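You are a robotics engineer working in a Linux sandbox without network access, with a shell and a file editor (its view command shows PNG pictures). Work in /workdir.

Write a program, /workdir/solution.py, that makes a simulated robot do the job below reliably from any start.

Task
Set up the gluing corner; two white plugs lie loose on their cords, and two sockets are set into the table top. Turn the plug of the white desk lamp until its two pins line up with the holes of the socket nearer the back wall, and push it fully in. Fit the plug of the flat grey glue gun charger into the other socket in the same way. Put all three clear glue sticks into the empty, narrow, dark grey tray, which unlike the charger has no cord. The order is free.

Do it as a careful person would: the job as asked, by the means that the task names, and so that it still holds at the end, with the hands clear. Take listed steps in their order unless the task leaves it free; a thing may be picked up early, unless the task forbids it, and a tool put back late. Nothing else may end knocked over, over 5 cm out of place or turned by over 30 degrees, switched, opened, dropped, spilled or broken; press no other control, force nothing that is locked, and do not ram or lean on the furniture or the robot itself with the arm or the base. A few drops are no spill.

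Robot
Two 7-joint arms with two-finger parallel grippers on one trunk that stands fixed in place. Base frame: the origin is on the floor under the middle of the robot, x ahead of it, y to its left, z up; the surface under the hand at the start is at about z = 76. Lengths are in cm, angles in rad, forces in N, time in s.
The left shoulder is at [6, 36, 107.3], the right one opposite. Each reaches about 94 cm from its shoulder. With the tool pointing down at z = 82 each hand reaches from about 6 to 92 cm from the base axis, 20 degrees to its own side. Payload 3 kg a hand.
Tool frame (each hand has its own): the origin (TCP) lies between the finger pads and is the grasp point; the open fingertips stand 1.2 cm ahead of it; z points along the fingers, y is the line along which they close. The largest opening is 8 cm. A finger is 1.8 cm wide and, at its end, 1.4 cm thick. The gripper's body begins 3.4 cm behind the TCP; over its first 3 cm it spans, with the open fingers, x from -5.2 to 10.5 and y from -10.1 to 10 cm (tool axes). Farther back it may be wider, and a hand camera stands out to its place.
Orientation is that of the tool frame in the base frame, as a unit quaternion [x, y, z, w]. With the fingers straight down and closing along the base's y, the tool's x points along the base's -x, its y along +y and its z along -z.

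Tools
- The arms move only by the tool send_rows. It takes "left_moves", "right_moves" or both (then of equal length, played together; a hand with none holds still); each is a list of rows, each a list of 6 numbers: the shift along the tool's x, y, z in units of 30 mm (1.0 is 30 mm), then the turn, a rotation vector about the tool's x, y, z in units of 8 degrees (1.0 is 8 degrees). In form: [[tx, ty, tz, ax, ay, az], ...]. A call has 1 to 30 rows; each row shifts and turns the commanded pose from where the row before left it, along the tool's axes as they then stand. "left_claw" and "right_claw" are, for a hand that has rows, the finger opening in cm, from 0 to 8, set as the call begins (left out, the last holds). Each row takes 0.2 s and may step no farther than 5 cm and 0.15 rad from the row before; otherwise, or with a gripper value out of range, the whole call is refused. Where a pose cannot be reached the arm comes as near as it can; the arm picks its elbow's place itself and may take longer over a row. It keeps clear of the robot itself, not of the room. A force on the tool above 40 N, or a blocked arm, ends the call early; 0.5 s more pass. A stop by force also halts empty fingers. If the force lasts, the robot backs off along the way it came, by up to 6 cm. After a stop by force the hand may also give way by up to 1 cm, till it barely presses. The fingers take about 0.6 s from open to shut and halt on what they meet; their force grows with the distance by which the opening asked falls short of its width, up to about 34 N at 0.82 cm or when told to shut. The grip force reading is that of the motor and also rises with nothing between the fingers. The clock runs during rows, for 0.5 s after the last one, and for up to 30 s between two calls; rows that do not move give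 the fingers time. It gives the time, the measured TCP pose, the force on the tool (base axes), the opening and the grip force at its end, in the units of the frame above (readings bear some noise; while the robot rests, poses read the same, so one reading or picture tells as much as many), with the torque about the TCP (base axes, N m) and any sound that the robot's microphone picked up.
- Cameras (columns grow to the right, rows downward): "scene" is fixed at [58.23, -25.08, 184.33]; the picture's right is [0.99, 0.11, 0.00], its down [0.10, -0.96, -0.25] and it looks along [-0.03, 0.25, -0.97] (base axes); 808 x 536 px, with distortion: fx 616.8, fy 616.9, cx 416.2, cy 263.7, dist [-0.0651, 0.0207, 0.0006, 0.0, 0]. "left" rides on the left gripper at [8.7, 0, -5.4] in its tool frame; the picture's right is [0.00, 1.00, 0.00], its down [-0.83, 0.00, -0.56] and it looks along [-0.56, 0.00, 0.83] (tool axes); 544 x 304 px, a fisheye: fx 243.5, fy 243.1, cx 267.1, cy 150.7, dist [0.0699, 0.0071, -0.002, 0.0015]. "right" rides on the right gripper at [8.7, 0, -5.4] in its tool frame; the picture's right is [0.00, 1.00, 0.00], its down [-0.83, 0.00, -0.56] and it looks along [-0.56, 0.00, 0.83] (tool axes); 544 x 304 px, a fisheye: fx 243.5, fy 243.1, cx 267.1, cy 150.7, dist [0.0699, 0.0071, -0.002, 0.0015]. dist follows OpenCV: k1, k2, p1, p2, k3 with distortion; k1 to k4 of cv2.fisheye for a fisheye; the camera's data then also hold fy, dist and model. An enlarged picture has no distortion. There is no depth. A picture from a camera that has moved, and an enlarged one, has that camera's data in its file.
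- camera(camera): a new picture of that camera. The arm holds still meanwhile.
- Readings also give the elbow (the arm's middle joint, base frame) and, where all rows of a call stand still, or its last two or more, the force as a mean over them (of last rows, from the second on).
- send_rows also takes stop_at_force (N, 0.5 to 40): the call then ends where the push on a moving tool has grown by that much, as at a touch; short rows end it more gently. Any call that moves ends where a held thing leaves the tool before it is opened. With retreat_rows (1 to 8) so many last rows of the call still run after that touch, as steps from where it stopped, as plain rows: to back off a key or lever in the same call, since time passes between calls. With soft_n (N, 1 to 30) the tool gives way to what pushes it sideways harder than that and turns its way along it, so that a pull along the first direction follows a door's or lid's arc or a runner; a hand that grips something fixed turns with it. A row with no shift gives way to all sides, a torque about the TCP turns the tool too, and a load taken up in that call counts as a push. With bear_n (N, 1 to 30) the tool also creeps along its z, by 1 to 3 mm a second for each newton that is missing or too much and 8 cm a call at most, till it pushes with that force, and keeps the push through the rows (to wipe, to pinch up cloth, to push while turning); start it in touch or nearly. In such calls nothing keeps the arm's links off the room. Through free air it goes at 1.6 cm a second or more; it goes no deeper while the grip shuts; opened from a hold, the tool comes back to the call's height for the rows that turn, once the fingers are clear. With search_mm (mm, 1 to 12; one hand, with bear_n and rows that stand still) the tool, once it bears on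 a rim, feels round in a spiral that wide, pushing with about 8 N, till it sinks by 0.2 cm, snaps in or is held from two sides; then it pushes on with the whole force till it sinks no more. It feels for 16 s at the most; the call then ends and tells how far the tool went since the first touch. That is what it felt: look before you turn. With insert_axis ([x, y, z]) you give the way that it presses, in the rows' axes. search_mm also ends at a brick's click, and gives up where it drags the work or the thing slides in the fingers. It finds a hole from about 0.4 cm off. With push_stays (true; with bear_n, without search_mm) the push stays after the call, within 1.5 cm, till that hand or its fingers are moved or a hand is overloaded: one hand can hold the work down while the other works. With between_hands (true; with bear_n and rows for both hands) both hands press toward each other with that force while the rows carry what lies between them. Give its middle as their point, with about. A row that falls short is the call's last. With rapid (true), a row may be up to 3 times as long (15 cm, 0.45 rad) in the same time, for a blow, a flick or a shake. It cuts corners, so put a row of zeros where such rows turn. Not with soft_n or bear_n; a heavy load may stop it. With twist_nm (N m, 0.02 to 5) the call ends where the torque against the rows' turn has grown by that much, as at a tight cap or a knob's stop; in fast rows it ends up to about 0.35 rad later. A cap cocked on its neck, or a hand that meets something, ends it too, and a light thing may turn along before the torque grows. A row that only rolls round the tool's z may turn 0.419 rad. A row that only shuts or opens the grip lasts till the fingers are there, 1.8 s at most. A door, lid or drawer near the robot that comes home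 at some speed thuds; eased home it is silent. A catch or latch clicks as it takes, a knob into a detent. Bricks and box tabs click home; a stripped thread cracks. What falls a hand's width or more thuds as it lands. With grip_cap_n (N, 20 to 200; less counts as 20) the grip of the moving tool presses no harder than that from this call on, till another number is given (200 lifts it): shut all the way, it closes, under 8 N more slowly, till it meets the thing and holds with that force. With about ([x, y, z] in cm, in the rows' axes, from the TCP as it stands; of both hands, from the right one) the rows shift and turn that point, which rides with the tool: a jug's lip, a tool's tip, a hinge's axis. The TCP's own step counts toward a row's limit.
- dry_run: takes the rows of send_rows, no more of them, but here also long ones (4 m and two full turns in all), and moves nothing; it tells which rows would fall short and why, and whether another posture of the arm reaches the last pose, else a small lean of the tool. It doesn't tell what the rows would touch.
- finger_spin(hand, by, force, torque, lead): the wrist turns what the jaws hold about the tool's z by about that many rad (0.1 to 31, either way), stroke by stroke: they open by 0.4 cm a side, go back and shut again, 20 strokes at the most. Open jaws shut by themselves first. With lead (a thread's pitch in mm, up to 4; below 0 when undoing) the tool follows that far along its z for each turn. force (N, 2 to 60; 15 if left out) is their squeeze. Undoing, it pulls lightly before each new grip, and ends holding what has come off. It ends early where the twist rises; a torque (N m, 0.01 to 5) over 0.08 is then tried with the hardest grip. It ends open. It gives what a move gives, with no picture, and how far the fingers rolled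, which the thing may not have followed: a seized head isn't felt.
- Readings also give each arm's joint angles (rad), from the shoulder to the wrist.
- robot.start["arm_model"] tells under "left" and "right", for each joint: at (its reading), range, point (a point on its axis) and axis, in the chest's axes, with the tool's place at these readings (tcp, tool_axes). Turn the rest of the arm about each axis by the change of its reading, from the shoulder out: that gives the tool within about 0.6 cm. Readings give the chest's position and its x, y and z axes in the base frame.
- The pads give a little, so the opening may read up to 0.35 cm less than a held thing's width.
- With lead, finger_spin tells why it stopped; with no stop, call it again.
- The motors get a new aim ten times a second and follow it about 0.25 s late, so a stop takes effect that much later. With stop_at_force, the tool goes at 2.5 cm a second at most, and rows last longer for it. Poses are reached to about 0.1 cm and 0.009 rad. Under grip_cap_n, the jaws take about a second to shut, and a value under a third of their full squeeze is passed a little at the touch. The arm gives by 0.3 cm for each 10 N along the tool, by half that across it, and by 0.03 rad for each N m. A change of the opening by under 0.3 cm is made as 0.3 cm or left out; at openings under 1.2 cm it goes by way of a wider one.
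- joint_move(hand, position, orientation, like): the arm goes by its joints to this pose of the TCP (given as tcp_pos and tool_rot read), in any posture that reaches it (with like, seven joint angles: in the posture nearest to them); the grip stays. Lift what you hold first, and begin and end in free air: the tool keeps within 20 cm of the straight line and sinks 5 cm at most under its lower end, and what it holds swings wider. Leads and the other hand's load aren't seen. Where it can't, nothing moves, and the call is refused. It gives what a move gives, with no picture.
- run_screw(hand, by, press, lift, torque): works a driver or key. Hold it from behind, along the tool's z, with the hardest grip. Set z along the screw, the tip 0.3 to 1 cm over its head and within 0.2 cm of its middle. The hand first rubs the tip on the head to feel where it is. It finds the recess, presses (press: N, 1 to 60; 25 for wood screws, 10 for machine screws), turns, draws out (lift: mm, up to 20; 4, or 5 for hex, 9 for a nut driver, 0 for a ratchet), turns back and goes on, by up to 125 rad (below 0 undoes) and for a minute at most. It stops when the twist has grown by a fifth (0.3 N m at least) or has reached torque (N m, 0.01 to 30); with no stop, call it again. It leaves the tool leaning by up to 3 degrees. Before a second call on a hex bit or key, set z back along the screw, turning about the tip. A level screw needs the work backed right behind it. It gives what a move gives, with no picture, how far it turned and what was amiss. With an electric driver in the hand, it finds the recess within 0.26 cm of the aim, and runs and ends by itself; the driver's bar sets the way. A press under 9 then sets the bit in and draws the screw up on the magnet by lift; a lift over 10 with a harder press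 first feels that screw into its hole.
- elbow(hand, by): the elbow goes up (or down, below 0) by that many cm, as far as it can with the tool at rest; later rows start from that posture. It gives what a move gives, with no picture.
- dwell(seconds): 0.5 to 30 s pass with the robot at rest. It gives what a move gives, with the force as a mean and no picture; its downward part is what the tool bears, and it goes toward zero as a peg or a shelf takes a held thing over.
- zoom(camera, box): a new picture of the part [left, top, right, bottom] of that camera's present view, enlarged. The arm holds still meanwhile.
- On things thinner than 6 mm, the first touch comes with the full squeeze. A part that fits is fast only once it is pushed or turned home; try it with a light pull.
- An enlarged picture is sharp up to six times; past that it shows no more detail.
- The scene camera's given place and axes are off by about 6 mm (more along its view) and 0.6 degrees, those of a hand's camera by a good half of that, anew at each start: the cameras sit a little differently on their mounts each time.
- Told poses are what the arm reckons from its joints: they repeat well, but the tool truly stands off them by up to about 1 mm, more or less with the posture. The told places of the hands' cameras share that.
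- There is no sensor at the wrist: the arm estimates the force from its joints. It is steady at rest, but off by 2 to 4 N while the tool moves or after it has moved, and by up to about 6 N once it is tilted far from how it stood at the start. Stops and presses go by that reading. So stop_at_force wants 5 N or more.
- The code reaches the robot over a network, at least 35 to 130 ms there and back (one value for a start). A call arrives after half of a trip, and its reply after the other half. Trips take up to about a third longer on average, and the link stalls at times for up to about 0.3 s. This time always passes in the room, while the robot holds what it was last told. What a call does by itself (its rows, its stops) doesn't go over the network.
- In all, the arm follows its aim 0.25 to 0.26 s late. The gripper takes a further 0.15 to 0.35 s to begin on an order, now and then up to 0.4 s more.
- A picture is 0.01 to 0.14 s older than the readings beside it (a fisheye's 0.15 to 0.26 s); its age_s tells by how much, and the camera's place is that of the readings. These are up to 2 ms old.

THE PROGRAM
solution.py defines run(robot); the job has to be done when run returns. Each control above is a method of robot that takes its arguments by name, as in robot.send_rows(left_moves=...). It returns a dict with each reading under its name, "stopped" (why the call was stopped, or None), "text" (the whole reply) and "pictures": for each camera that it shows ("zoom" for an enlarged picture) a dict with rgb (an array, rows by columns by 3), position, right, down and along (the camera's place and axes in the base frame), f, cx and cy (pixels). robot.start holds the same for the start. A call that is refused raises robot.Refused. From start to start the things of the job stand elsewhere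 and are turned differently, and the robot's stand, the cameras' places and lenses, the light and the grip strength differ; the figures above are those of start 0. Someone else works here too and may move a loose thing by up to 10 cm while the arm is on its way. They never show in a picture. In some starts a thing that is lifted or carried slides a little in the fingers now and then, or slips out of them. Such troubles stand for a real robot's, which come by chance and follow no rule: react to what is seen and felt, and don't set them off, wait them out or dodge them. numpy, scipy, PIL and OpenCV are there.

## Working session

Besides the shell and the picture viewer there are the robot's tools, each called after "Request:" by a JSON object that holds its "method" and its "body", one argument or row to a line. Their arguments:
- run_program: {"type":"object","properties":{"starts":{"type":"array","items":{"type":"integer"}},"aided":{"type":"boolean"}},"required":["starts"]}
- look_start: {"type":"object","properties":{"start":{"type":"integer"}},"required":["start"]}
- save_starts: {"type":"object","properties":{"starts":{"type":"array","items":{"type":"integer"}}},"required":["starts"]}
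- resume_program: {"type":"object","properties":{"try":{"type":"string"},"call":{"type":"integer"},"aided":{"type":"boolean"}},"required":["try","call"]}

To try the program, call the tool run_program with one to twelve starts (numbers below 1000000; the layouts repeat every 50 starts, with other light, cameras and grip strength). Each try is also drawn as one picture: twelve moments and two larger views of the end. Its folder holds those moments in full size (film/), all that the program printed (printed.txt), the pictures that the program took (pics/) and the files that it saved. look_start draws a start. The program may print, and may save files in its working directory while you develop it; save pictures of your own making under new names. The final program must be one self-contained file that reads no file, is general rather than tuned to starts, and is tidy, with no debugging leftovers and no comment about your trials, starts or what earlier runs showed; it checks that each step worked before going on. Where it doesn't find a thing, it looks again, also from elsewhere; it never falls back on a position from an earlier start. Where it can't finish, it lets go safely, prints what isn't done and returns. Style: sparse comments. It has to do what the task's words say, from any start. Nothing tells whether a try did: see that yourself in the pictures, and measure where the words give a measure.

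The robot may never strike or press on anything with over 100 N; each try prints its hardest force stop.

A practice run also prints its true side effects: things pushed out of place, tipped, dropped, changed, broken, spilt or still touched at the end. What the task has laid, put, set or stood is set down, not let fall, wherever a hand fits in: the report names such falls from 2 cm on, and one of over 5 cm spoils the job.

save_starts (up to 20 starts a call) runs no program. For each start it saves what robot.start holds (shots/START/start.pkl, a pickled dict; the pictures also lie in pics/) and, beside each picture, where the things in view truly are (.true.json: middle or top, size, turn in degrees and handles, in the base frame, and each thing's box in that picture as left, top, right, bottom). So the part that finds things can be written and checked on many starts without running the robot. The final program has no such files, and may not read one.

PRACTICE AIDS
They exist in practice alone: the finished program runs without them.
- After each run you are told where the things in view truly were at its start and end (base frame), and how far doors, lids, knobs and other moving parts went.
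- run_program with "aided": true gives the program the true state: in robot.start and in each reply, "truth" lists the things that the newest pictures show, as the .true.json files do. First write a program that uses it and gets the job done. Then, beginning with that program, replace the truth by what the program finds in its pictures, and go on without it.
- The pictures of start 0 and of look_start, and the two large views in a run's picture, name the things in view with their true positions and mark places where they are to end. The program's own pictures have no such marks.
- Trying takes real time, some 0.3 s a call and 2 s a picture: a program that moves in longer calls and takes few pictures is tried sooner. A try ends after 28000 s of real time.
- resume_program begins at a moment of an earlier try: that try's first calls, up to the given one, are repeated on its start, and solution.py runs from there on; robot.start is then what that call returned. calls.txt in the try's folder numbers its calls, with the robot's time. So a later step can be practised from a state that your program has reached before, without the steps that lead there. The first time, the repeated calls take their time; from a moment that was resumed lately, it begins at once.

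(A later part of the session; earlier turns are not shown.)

View /workdir/dev/a.png

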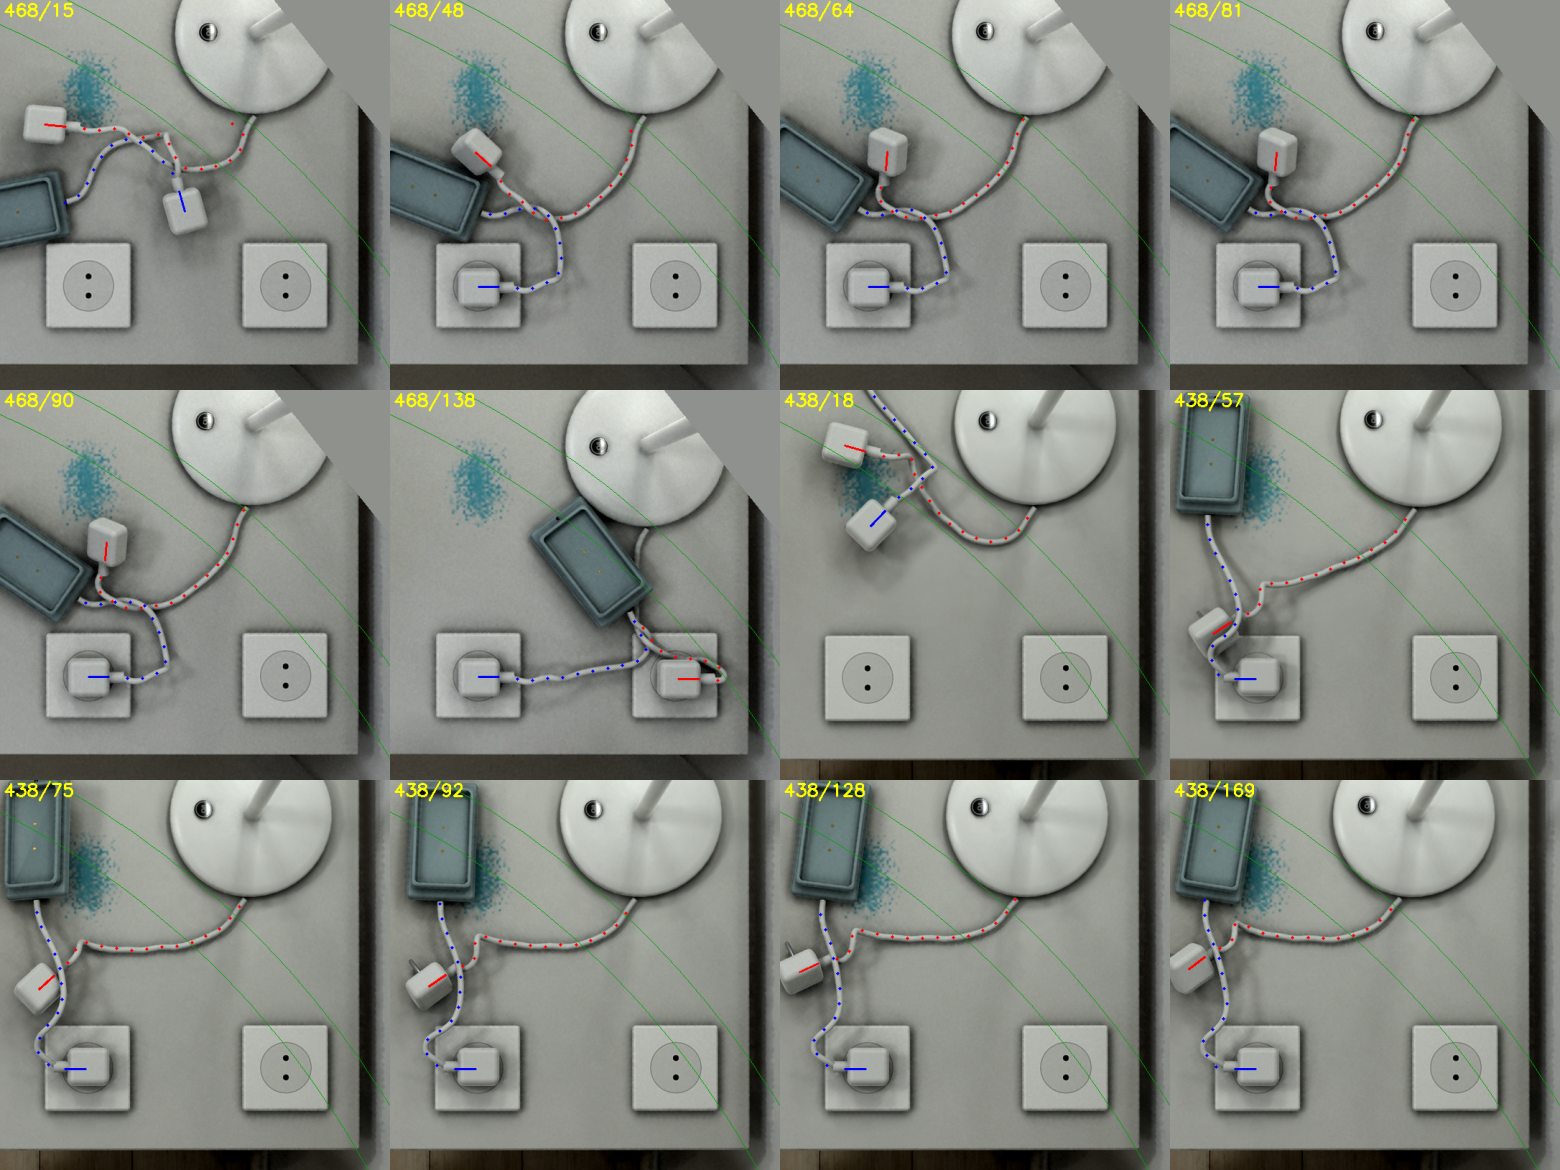

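```bash
cd /workdir && wc -l src/*.py && cat src/j_job.py
```

```text
    89 src/a_geom.py
    89 src/b_kin.py
   118 src/c_cam.py
   170 src/d_fit.py
   419 src/e_find.py
   137 src/f_cord.py
   211 src/g_robot.py
   304 src/h_plan.py
   351 src/i_scene.py
   713 src/j_job.py
  2601 total
# ---------------------------------------------------------------- the job

AT_EDGE = np.array([-5.0, 0, -0.55])
LOOKOUTS = [(-62, 8), (-62, 40), (-38, 40), (-38, 8), (-14, 10)]
STICK_COUNT = 3
EASY_REACH = 79.0


def difference(a, b):
    return norm(a.centre - b.centre), norm(rotvec(a.frame.T @ b.frame))


def roll_of(plug):
    """How far a plug is rolled about its cord."""
    return np.arctan2(-plug.frame[2, 0], plug.frame[2, 2])


def righted(plug, most=None):
    """The plug rolled back toward upright, by default only if its roll is too small to be measured."""
    roll = roll_of(plug)
    most = max(0.3 - abs(roll), 0) if most is None else most
    return Pose(plug.centre, plug.frame @ rot([0, -np.clip(roll, -most, most), 0]), plug.score)


class Load:
    """A thing in a hand: its pose in the tool frame, and where it was picked up."""

    def __init__(self, plan, held, blocks):
        self.arm, self.handling, self.held, self.blocks = plan.arm, plan.handling, held, blocks
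        self.origin, self.left_at, self.wrist = self.pose, None, self.arm.joints[6]

    @property
    def pose(self):
        return self.arm.pose.carrying(self.held)

    def tool_at(self, pose):
        return pose.carrying(self.held.inverse())

    def route(self, goals):
        goal, path = plan_carry(self.arm, self.blocks, self.handling, self.held.inverse(), goals)
        if not goal:
            raise Setback("the thing cannot be carried there in this grasp")
        return goal, path

    def carry(self, path, height, shift=(0, 0, 0)):
        """Follows a planned path, but ends above its goal, and shifted if there is room for that."""
        arm, paths = self.arm, np.array([path, path])
        paths[:, -1, :3] += height * UP + np.outer([1, 0], shift)
        paths[:, -2, :2], paths[:, -2, 2] = paths[:, -1, :2], paths[:, -2:, 2].max(1)
        (cost,), _ = play(arm.chain, arm.joints[None], paths[:1], self.blocks, arm.gap)
        if not arm.follow(paths[int(cost >= BLOCKED)], pace=0.6):
            raise Setback("the thing slipped or was held back")


class Job:
    def __init__(self, robot):
        self.rig = Rig(robot)
        self.scene = self.load = None
        self.stowed, self.failures, self.fetches = 0, collections.Counter(), collections.Counter()
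        self.handlings = {name: copy.deepcopy(PLUG) for name in PLUGS}

    # -- getting about

    def travel(self, arm, target, claw=None, without=()):
        gap = arm.gap if claw is None else claw
        costs, _, paths = plan_travel(arm, self.scene.blocks(*without), waypoint(target.centre, target.frame)[None], gap)
        note("travel", arm.name, target.centre, costs[0])  # dbg
        if costs[0] >= BLOCKED:
            raise Setback("there is no clear way for the arm")
        if not arm.follow(paths[0], claw):
            raise Setback("the arm met something on its way")

    def park(self, arm, again=True):
        """Takes an arm to a place where it hides little from the overhead camera."""
        spots = [(40, 48, 106), (30, 56, 106), (42, 34, 108), (24, 62, 104), (48, 58, 108), (32, 40, 108)]
        targets = np.array([(x, arm.side * y, z, 0, 0, np.pi + arm.side * 0.26) for x, y, z in spots])
        costs, joints, paths = plan_travel(arm, self.scene.blocks(), targets, arm.gap)
        centres, radii = arm.chain.links(joints)
        centres = np.concatenate([centres, targets[:, None, :3] + 6 * UP], 1)
        eye = self.rig.overhead.wide.position
        rays = unit(self.scene.area() - eye)
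        offside = norm(np.cross((centres - eye)[:, :, None], rays))
        hidden = (offside < np.r_[radii + 1, 11][:, None]).any(1).mean(1)
        best = (costs + 60 * hidden + 0.1 * np.arange(len(spots))).argmin()
        if costs[best] > 5 or hidden[best] > 0.02: note("park", arm.name, best, costs, hidden)  # dbg
        if norm(targets[best, :3] - arm.pose.centre) > 1.5 and (costs[best] >= BLOCKED or not arm.follow(paths[best])):
            if again:
                arm.unwind()
                self.park(arm, False)

    def settle(self, arm, target):
        for _ in range(2):
            if norm(arm.pose.centre - target.centre) > 0.08 or difference(arm.pose, target)[1] > 0.015:
                arm.go(target.centre, target.frame, pace=0.5)

    # -- looking

    def find_table(self):
        camera = self.rig.overhead
        for attempt in range(3):
            for guess in table_candidates([camera.picture()])[:1 + attempt]:
                view = camera.zoom(guess.world([-SOCKET_SPACING / 2, 0, 0]), 17)
                far, near = (fit_socket(view, socket, 1.2) for socket in Scene(guess).sockets.values())
                note("table", guess.score, far.score, near.score)  # dbg
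                if min(far.score, near.score) > 0.25 and far.score + near.score > 0.85:
                    self.scene = Scene(Pose(far.centre, yawed(bearing(far.centre - near.centre))))
                    return
            for arm in self.rig.arms:
                arm.go([38 - 4 * attempt, arm.side * (46 + 8 * attempt), 108])
        raise Setback("the sockets cannot be seen")

    def measure_sockets(self):
        """Places the sockets by the hand camera, and corrects the overhead camera by them."""
        arm, scene = self.rig.arms[0], self.scene
        middle = scene.table.world([-SOCKET_SPACING / 2, 0, 0])
        out = bearing(middle - arm.chain.shoulder)
        self.travel(arm, Pose(middle - 9 * heading(out) + 18 * UP, tool_frame(out + np.pi, -0.35)), 6.0)
        arm.camera.calibrate()
        found = [fit_socket(arm.camera.zoom(socket.centre, 8), socket, 3.0) for socket in scene.sockets.values()]
        note("sockets", [s.score for s in found])  # dbg
        check("socket", found[0].centre), check("socket", found[1].centre)  # dbg
        if min(socket.score for socket in found) < 0.3:
            return
        camera = self.rig.overhead
        seen = camera.present().project([socket.centre for socket in scene.sockets.values()])
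        foot = np.r_[arm.camera.present().position[:2], PLATE_Z]
        real = np.array([socket.centre - foot for socket in found])
        real = foot + real * SOCKET_SPACING / norm(real[0] - real[1])
        check("socket", real[0]), check("socket", real[1])  # dbg
        scale = np.array([0.6, 0.6, 1.0, 0.01, 0.01, 0.01])

        def misfit(x):
            view = camera.wide.corrected(*np.split(x * scale, 2))
            return np.r_[(view.project(real) - seen).ravel() * view.pixel(middle) / 0.1, x]

        camera.shift, camera.turn = np.split(optimize.least_squares(misfit, np.zeros(6)).x * scale, 2)
        frame = yawed(bearing(real[0] - real[1]))
        scene.place(Pose(real.mean(0) + frame[:, 0] * SOCKET_SPACING / 2, frame))
        scene.read_lamp([arm.camera.picture()])

    def survey(self):
        for arm in self.rig.arms:
            self.park(arm)
        camera = self.rig.overhead
        views = Survey(camera, camera.tiles(self.scene.area(), 0.08))
        self.scene.read_lamp(views)
        self.scene.read_light(views[0])
        self.scene.read_boxes(views)
        self.scene.read_plugs(views)
        for name, plug in self.scene.plugs.items(): check(name + " plug", plug.world([0, 0, -0.95]), plug.frame)  # dbg
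        self.scene.read_sticks(views, 0.8 * (self.stowed >= STICK_COUNT))
        dump("survey", views=list(views), scene=self.scene)  # dbg
        return views

    def missing(self):
        """The readers for what is still needed but has not been seen."""
        scene = self.scene
        if len(scene.plugs) < len(PLUGS):
            yield scene.read_plugs
        if self.stowed < STICK_COUNT and not scene.tray:
            yield scene.read_boxes
        if self.stowed < STICK_COUNT and not scene.sticks:
            yield functools.partial(scene.read_sticks, least=0)

    def search(self, lookout):
        """Looks for what is missing with the nearer hand's camera, above the fingers in its picture."""
        spot, area = self.scene.table.world([*lookout, 0]), self.scene.area()
        arm, other = sorted(self.rig.arms, key=lambda arm: norm(spot - arm.chain.shoulder))
        out = bearing(spot - arm.chain.shoulder)
        self.park(other)
        self.travel(arm, Pose(spot - 6 * heading(out) + 26 * UP, tool_frame(out + np.pi)), 6.0)
        arm.camera.calibrate()
        views = Survey(arm.camera, arm.camera.tiles(area[norm(area - spot) < 18], 0.08))
        views[0].size = views[0].size * [1, 0.7]
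        for read in self.missing():
            read(views)
        note("searched", lookout, list(self.missing()) == [])  # dbg
        dump("search", views=list(views), scene=self.scene)  # dbg

    def look_at_plug(self, arm, plug):
        arm.camera.calibrate()
        view = arm.camera.zoom(plug.centre, 6)
        dump("plug", view=view, plug=plug, scene=self.scene)  # dbg
        found = fit_plug(view, plug.centre, 1.6, self.scene, plug.yaw)
        note("plug seen", found.centre - plug.centre, found.score, np.degrees(found.tilt))  # dbg
        check("plug", found.world([0, 0, -0.95]), found.frame)  # dbg
        if found.score < 0.28:
            self.scene.mirages.append(plug.centre)
            raise Setback("the plug is not where it was")
        return righted(found)

    def inspect(self, plug):
        """Looks at a plug from the side."""
        arm = self.rig.arms[0]
        out = (plug.centre - arm.chain.shoulder) * [1, 1, 0]
        back = unit(out) * max(norm(out) - EASY_REACH + 6, 6)
        self.travel(arm, Pose(plug.centre - back + 12 * UP, tool_frame(bearing(-out), -0.2)), 6.0)
        return self.look_at_plug(arm, plug)

    def look_at_held_plug(self, felt=None):
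        arm, held = self.load.arm, self.load.held
        if not -0.5 < arm.gap - 2 * PLUG_HALF[np.abs(held.frame[1]).argmax()] < 0.3:
            raise Setback("the plug is not squarely in the fingers")
        view = arm.camera.zoom(self.load.pose.centre, 3.8)
        floor = float(self.scene.floor(self.load.pose.centre)) + 0.1
        dump("held", view=view, tool=arm.pose, held=held, floor=floor, gap=arm.gap, felt=felt)  # dbg
        self.load.held = fit_held_plug(view, arm.pose, held, floor, felt)
        note("held", self.load.held.centre, "was", held.centre, np.degrees(rotvec(self.load.held.frame @ held.frame.T)), self.load.held.score)  # dbg
        check("plug", self.load.pose.world([0, 0, -0.95]), self.load.pose.frame)  # dbg

    def look_at_stick(self, arm, stick):
        arm.camera.calibrate()
        views = Survey(None, [arm.camera.zoom(stick.centre, 10)])
        dump("stick", view=views[0], stick=stick, scene=self.scene)  # dbg
        top = TopView(views, stick.centre, 0.0, (-11, 11), (-11, 11), 0.1)
        found = [other for other in self.scene.sticks_in(top, views, 3, [stick]) if segment_gap(other, stick) < 2]
        if not found:
            self.scene.mirages.append(stick.centre)
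            raise Setback("the glue stick is not where it was")
        along = found[0].local(stick.centre)[0]
        if 0.7 < abs(along) < 2:
            found[0].centre = found[0].world([along / 2, 0, 0])
        check("stick", found[0].centre, found[0].frame)  # dbg
        return found[0]

    # -- handling

    def take(self, thing, choose, look, without=()):
        """Goes over a thing, looks at it again and grasps it; returns the plan, if there is one."""
        for looks in range(3):
            plan = choose(thing)
            if plan is None:
                return None
            arm, tool = plan.arm, thing.carrying(plan.grasp)
            tool.frame = yawed(plan.skew) @ tool.frame
            note("plan", arm.name, plan.cost, "grasp", plan.grasp.centre, np.degrees(np.arcsin(plan.grasp.frame[2, 0])), "skew", np.degrees(plan.skew), "goal", self.scene.table.local(plan.goal.centre), "turn", np.degrees(plan.goal.turn))  # dbg
            shift, turn = difference(arm.pose, tool.raised(HOVER))
            if looks and shift < 3 and turn < 0.5:
                break
            for other in self.rig.arms:
                if other is not arm and other.pose.centre[2] < TABLE_Z + 27:
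                    self.park(other)
            self.travel(arm, tool.raised(HOVER), max(plan.handling.opening, 5.8), without)
            if looks < 2:
                thing = look(arm, thing)
        arm.go(tool.centre + 3 * UP, tool.frame, plan.handling.opening, pace=0.5)
        reached = arm.go(tool.centre, tool.frame, pace=0.4, stop_at_force=12)
        if not reached and arm.pose.centre[2] > tool.centre[2] + 0.5:
            raise Setback("the fingers came down on something")
        arm.grip(0)
        self.load = Load(plan, arm.pose.inverse().carrying(tool.carrying(plan.grasp.inverse())),
                         self.scene.blocks(*without))
        return plan

    def let_go(self):
        load, self.load = self.load, None
        load.left_at = load.pose
        load.arm.grip(load.handling.release)
        load.arm.go(load.arm.pose.centre + HOVER * UP, pace=0.5)

    def set_down(self, goals):
        """Leaves the thing in hand on the table, at the best of some places."""
        _, path = self.load.route(goals)
        self.load.carry(path, 2.5)
        self.load.arm.go(path[-1, :3], pace=0.3, stop_at_force=10)
        self.let_go()

    def put_back(self, goals=()):
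        """Sets down what the hand holds, where it was picked up or at one of these places near there."""
        load, arm = self.load, self.load.arm
        arm.grip(0)
        if arm.gap < 0.25:
            return
        home = min(goals_at(load.pose, load.origin), key=lambda goal: abs(arm.joints[6] - load.wrist - goal.turn))
        least = min((goal.cost for goal in goals), default=0)
        goals = [Goal(goal, goal.cost - least, goal.turn + home.turn) for goal in goals]
        if goals or norm(load.pose.centre - home.centre) > 0.5:
            try:
                return self.set_down([*goals, Goal(home, 20, home.turn)])
            except Setback:
                arm.go(arm.pose.centre + (home.centre - load.pose.centre)[2] * UP, pace=0.3, stop_at_force=10)
        self.let_go()

    def recover(self):
        """Puts back what a hand still holds, and lifts the hands off the table."""
        if self.load:
            self.put_back()
        self.load = None
        for arm in self.rig.arms:
            if arm.pose.centre[2] < TABLE_Z + 8:
                arm.go(arm.pose.centre + HOVER * UP, pace=0.5)

    # -- plugs

    def plug_goals(self, endings, plug):
        """The ways for a plug into its socket: upright, a little aslant, or pivoted at the plate's edge first."""
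        outward, across, _ = self.scene.table.frame.T
        goals = []
        for ending in endings:
            seat, cost, turn = ending.seat, ending.cost, ending.turn - wrap(plug.yaw - ending.start.yaw)
< truncated lines 313-442 >
...e, blocks)
        try:
            if plan.goal.ending:
                plan.grasp.score += 2
                self.plug_in(name, endings)
            else:
                self.set_down([plan.goal])
        except Setback:
            if self.load and norm((load.origin.centre - load.arm.chain.shoulder)[:2]) > EASY_REACH + 5:
                self.put_back(self.handier_goals(load.arm, blocks, name, endings, load.origin))
            raise
        finally:
            scene.moved(name, load.pose if self.load else load.left_at)

    def plug_in(self, name, endings):
        arm, load, socket = self.load.arm, self.load, self.scene.sockets[name]
        self.look_at_held_plug()
        if norm(load.held.centre) > 2.2:
            raise Setback("the fingers hold the plug too near its edge")
        arm.go(arm.pose.centre + 2.5 * UP, pace=0.5)
        self.look_at_held_plug()
        for _ in range(6):
            goal, path = load.route(self.plug_goals(endings, load.pose))
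            seat = goal.ending.seat
            endings = [Ending(seat, 0.0, seat, 0.0, NOWHERE)]
            note("pivot" if goal.facing.any() else "seat", "tilt", np.degrees(goal.tilt), "via", self.scene.table.local(goal.via))  # dbg
            if goal.facing.any():
                self.pivot(socket, goal, path)
            elif self.align(socket, goal, path) and self.insert(name, seat):
                return
            else:
                arm.go(arm.pose.centre + 3 * UP, pace=0.3)
                self.look_at_held_plug()
        raise Setback("the pins do not find the holes")

    def pivot(self, socket, goal, path):
        """Turns the plug in the fingers: the plate's edge holds its pins back while the hand moves over them."""
        load, arm = self.load, self.load.arm
        load.carry(path, 2)
        self.look_at_held_plug()
        grasp, seat = load.held.inverse(), goal.ending.seat
        frames, costs = lean_costs(arm, load.blocks, seat.world([grasp.centre]), goal.facing)
        beyond = rot(0.25 * socket.frame[:, 1])
        shares = np.r_[0, np.linspace(0, 1, 7)][:, None]
        tools, plugs = (rot(shares * rotvec(beyond @ end @ start.T)) @ start
                        for start, end in ((arm.pose.frame, frames[costs.argmin()]), (load.pose.frame, seat.frame)))
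        pins = socket.world(AT_EDGE + np.outer([0, 0.7, 0.85, 0.95, 0.95, 0.95, 0.95, 0.95], [1, 0, 0]))
        path = np.concatenate([[arm.point], waypoint(pins + plugs @ (grasp.centre - PIN_ENDS), tools)])
        path[:, 5] = np.unwrap(path[:, 5])
        arm.follow(path, pace=0.3)
        arm.nudge(np.zeros(3)); note("pivoted", arm.force, arm.pose.centre - path[-1, :3], "lean", np.degrees(np.arcsin(tools[[0, -1], 2, 0])), "rel", np.degrees(rotvec(tools[-1].T @ plugs[-1] @ load.held.frame.T)))  # dbg
        likely = tools[-1].T @ plugs[-1]
        load.held = Pose(-likely @ grasp.centre, likely)
        arm.go(arm.pose.centre - 1.0 * socket.frame[:, 0], pace=0.3)
        arm.go(arm.pose.centre + 3 * UP, pace=0.3)
        self.look_at_held_plug(Pose(socket.world(AT_EDGE - [0.1, 0, 0]), socket.frame))

    def align(self, socket, goal, path):
        """Brings the pins just over the holes, as the hand camera sees both; False if the plug slipped too far."""
        load, arm = self.load, self.load.arm
        planned = load.tool_at(goal)
        lens = planned.world(arm.camera.place) - goal.centre
        ahead, lift = unit(planned.frame[:, 0] * [1, 1, 0]), 5.0
        shadow = max(dot(lens, ahead) + (2 - dot(lens, ahead)) * (lens[2] + lift + 1.2) / (lens[2] + z) for z in (-1.2, 1.2))
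        load.carry(path, lift, -ahead * np.clip(shadow + 2.7, 0, 5))
        if planned.frame[2, 2] > -0.85:
            self.rig.call("elbow", hand=arm.name, by=20)
        view = arm.camera.zoom(socket.centre, 5.5)
        dump("socket", view=view, socket=socket)  # dbg
        found = fit_socket(view, socket, 0.8)
        note("socket seen", found.centre - socket.centre, np.degrees(rotvec(found.frame @ socket.frame.T))[2], found.score)  # dbg
        check("socket", found.centre)  # dbg
        goal.ending.seat.centre = (found if found.score > 0.3 else socket).world(SEATED)
        for height in (1.5, 0.5):
            self.look_at_held_plug()
            target = load.tool_at(goal)
            if norm(rotvec(target.frame.T @ planned.frame)) > 0.14:
                return False
            target.frame = rot(rotvec(target.frame @ planned.frame.T) * [0.5, 0.5, 1]) @ planned.frame
            pins = goal.ending.seat.world(PIN_ENDS) + (PIN_LENGTH + height) * UP
            target.centre = pins - target.frame @ load.held.world(PIN_ENDS)
            arm.go(target.centre, target.frame, pace=0.4)
        self.settle(arm, target)
        return True

    def push(self, arm, rest, limit, line=UP):
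        """Pushes down a line up to a force, giving way across it, and eases off again; True if something snapped in."""
        aim, give, side, snapped = arm.pose.centre[2], 1 / 60, np.zeros(3), False
        for _ in range(14):
            push = arm.force - rest
            if push[2] > (22 if snapped else limit):
                break
            before, side = side, push - line * push[2] / line[2]
            give *= 0.4 if dot(side, before) < -16 else 1
            step = np.clip((36 - push[2]) / 30, 0.1, 0.4)
            reply = arm.nudge(np.clip(give * side, -0.2, 0.2) - step * UP)
            aim, snapped = aim - step, snapped or "snap" in reply["text"]
            note("push", arm.pose.centre[2], arm.force - rest, snapped)  # dbg
            if reply["stopped"]:
                return snapped
        arm.nudge((arm.pose.centre[2] - aim) * UP)
        note("eased", arm.pose.centre[2], arm.force - rest)  # dbg
        return snapped

    def insert(self, name, seat):
        """Feels the pins into the holes and pushes the plug home; False if the holes were missed."""
        scene, load, arm = self.scene, self.load, self.load.arm
        depth = lambda: seat.centre[2] + PIN_LENGTH - load.pose.centre[2]
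        arm.nudge(np.zeros(3))
        rest = arm.force
        heard = arm.nudge(-1.6 * UP, stop_at_force=10)["text"]
        note("touch", depth(), arm.force - rest)  # dbg
        if depth() < -0.6:
            raise Setback("something lies on the socket")
        if depth() < 0.45:
            heard += arm.send(np.zeros((2, 6)), bear_n=12, search_mm=5, insert_axis=(-UP @ arm.pose.frame).tolist())["text"]
            note("search", depth(), arm.force - rest)  # dbg
        straight = abs(load.held.inverse().centre[1]) < 0.9
        snapped = self.push(arm, rest, 0 if depth() < 0.35 else 33 if straight else 14) or "snap" in heard
        self.look_at_held_plug()
        reached = depth()
        note("end", reached, arm.force - rest, snapped)  # dbg
        if not snapped and reached < 0.5:
            return False
        self.let_go()
        if (not snapped or reached < PIN_LENGTH - 0.22) and not self.press(arm, name, seat, snapped):
            scene.moved(name, seat)
            self.free_cord(name, seat)
            if not self.press(arm, name, seat, snapped):
                raise Setback("the plug does not go fully in")
        scene.homes[name] = seat
        return True

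    def press(self, arm, name, seat, snapped):
        """Pushes a plug that stands in its holes home with the shut fingertips; True if it got there."""
        top = seat.world(SEATED)
        tool, tip = plan_press(arm, self.scene.blocks(name + " plug"), top)
        if not tool:
            raise Setback("the top of the plug is out of reach")
        note("press lean", np.degrees(tool.tilt) - 180)  # dbg
        self.travel(arm, tool.raised(4), 0.0)
        self.settle(arm, tool.raised(PIN_LENGTH + 0.3))
        arm.nudge(np.zeros(3))
        rest = arm.force
        heard = arm.nudge(-(PIN_LENGTH + 0.3) * UP, stop_at_force=10)["text"]
        note("press touch", arm.pose.world(tip) - top, arm.force - rest)  # dbg
        snapped = self.push(arm, rest, 33, arm.pose.world(tip) - self.scene.sockets[name].centre + 0.5 * UP) or snapped or "snap" in heard
        felt = arm.pose.world(tip)[2] - top[2]
        note("pressed", arm.pose.world(tip) - top, snapped)  # dbg
        arm.go(arm.pose.centre + 2 * UP, pace=0.5)
        arm.go(arm.pose.centre + 5 * UP, claw=PLUG.opening, pace=0.5)
        seen = fit_plugged(arm.camera.zoom(top, 5), self.scene.sockets[name])
        note("press seen", seen.centre - seat.centre, seen.score); check("plug", seen.world([0, 0, -0.95]), seen.frame)  # dbg
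        return seen.score > 0.25 and min(felt, seen.centre[2] - seat.centre[2]) < (0.25 if snapped else 0.12)

    # -- glue sticks

    def tray_goals(self, stick):
        tray = self.scene.tray
        local = [0, (-0.7, 0.7, 0)[self.stowed % 3], -0.3 + 0.75 * (self.stowed > 0)]
        return [goal for turn in (0, np.pi) for goal in goals_at(stick, Pose(tray.world(local), tray.frame @ yawed(turn)))]

    def staging_goals(self, blocks, stick):
        """Bare places toward the tray, for a stick that cannot be brought into it in one grasp."""
        scene, goals = self.scene, []
        for far, way, turn in itertools.product((7, 13, 22), np.arange(8) * np.pi / 4, (-0.6, 0, 0.6)):
            pose = Pose(stick.centre + far * heading(way), yawed(turn) @ stick.frame)
            line = pose.world(np.outer([-5, 0, 5], [1, 0, 0]))
            if scene.bare(line).all() and all(scene.vacant(blocks, point, 5.0) for point in line):
                goals.append(Goal(pose, 0.3 * norm(pose.centre - scene.tray.centre), turn))
        return goals

    def plan_stick(self, stick):
        scene, arms, goals = self.scene, self.rig.arms, self.tray_goals(stick)
        blocks, tray = scene.blocks("tray"), [Block(scene.tray, -TRAY_HALF, TRAY_HALF)]
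        for staging in (False, True):
            goals = self.staging_goals(blocks + tray, stick) if staging else goals
            for handling, skews in ((STICK, [0]), (STICK_NARROW, [0]), (STICK_ASKEW, [-20, 20, -40, 40])):
                plan = goals and plan_move(arms, blocks, handling, stick, goals, np.radians(skews), container=tray)
                if plan:
                    return plan
        plan = plan_move(arms, blocks, STICK_NARROW, stick, self.tray_goals(stick))
        scene.mirages += [stick.centre] * (plan is None)
        return plan

    def stow(self, stick):
        scene = self.scene
        plan = self.take(stick, self.plan_stick, self.look_at_stick, ("tray",))
        if not plan:
            raise Setback("no grasp was found")
        arm, load = plan.arm, self.load
        if not 0.25 < arm.gap < 1.0:
            raise Setback("the glue stick is not in the fingers")
        if flat_gap(scene.tray, TRAY_HALF, plan.goal.centre) > 0:
            return self.set_down([plan.goal])
        load.held.centre[1] = 0
        goal, path = load.route(self.tray_goals(load.pose))
        load.carry(path, 3.5)
        view = arm.camera.zoom(scene.tray.centre, 11)
        dump("tray", view=view, tray=scene.tray, tool=arm.pose, held=load.held, scene=scene)  # dbg
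        tray = fit_tray(view, scene.tray, (4, 2))
        note("tray", tray.centre - scene.tray.centre, tray.score, arm.gap)  # dbg
        check("tray", tray.centre, tray.frame)  # dbg
        check("stick", load.pose.centre, load.pose.frame)  # dbg
        if tray.score < 0.5 or norm(tray.centre - scene.tray.centre) > 1.5:
            scene.tray = None
            raise Setback("the tray is not where it was")
        target = load.tool_at(tray.carrying(scene.tray.inverse().carrying(goal)))
        scene.tray = tray
        self.settle(arm, target.raised(2.5))
        arm.go(target.centre, target.frame, pace=0.3, stop_at_force=10)
        self.let_go()
        dump("stowed", view=arm.camera.zoom(scene.tray.centre, 9), tray=tray, tool=arm.pose)  # dbg
        self.stowed += 1

    def stow_sticks(self):
        for stick in self.scene.sticks[:max(STICK_COUNT - self.stowed, 1)]:
            self.stow(stick)
            self.failures["sticks"] = 0

    # -- the whole job

    def hindrance(self, name):
        """How much the other plug, its cord and the charger are in this one's way."""
        scene, plug, socket = self.scene, self.scene.plugs[name], self.scene.sockets[name]
        points = [point for other in scene.plugs if other != name and not scene.seated(other)
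                  for point in (scene.plugs[other].centre, *scene.cords[other])]
        if not points:
            return 0.0
        gaps = cKDTree(np.array(points)[:, :2]).query(np.array([socket.centre, plug.centre, *scene.cords[name]])[:, :2])[0]
        covered = name == "lamp" and scene.charger_gap(np.array([socket.centre, *scene.cords[name]])) < 1
        tangled = (gaps[1:].min() < 1) * norm(plug.centre - socket.centre)
        return 0.8 * (gaps[0] < 3.5) + 0.3 * (gaps[1] < 3.5) + covered + 0.04 * tangled

    def steps(self):
        """What can be done next, each with its rank and name."""
        scene, steps = self.scene, []
        if scene.sticks and scene.tray and self.stowed < STICK_COUNT + 2:
            steps.append((0.0, "sticks", self.stow_sticks))
        for k, name in enumerate(PLUGS):
            if name in scene.plugs and not scene.seated(name):
                steps.append((0.1 + 0.1 * k + self.hindrance(name), name, functools.partial(self.connect, name)))
        return [(rank + 0.6 * self.failures[name], name, act) for rank, name, act in steps if self.failures[name] < 6]

    def next_step(self):
        self.survey()
        for lookout in LOOKOUTS:
            if not self.steps() and any(self.missing()):
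                with contextlib.suppress(Setback):
                    self.search(lookout)
        return min(self.steps(), default=None)

    def undone(self):
        left = [f"the {name}'s plug is not in its socket" for name in PLUGS
                if not (self.scene and self.scene.seated(name))]
        return left + ["not all glue sticks are in the tray"] * (self.stowed < STICK_COUNT)

    def work(self):
        self.find_table()
        self.measure_sockets()
        for _, name, act in itertools.islice(iter(self.next_step, None), 24):
            note("STEP", name)  # dbg
            try:
                act()
            except Setback as setback:
                print(f"Setback ({name}): {setback}")
                note("SETBACK", setback)  # dbg
                self.failures[name] += 1
                self.recover()
                if self.failures[name] == 3:
                    for arm in self.rig.arms:
                        arm.unwind()
        dump("final", view=self.rig.overhead.zoom(self.scene.table.world([-20, 10, 0]), 26))  # dbg


def run(robot):
    job = Job(robot)
    try:
        job.work()
    except Setback as setback:
        print("Giving up:", setback)
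        job.recover()
    for line in job.undone():
        print("Not done:", line)
```

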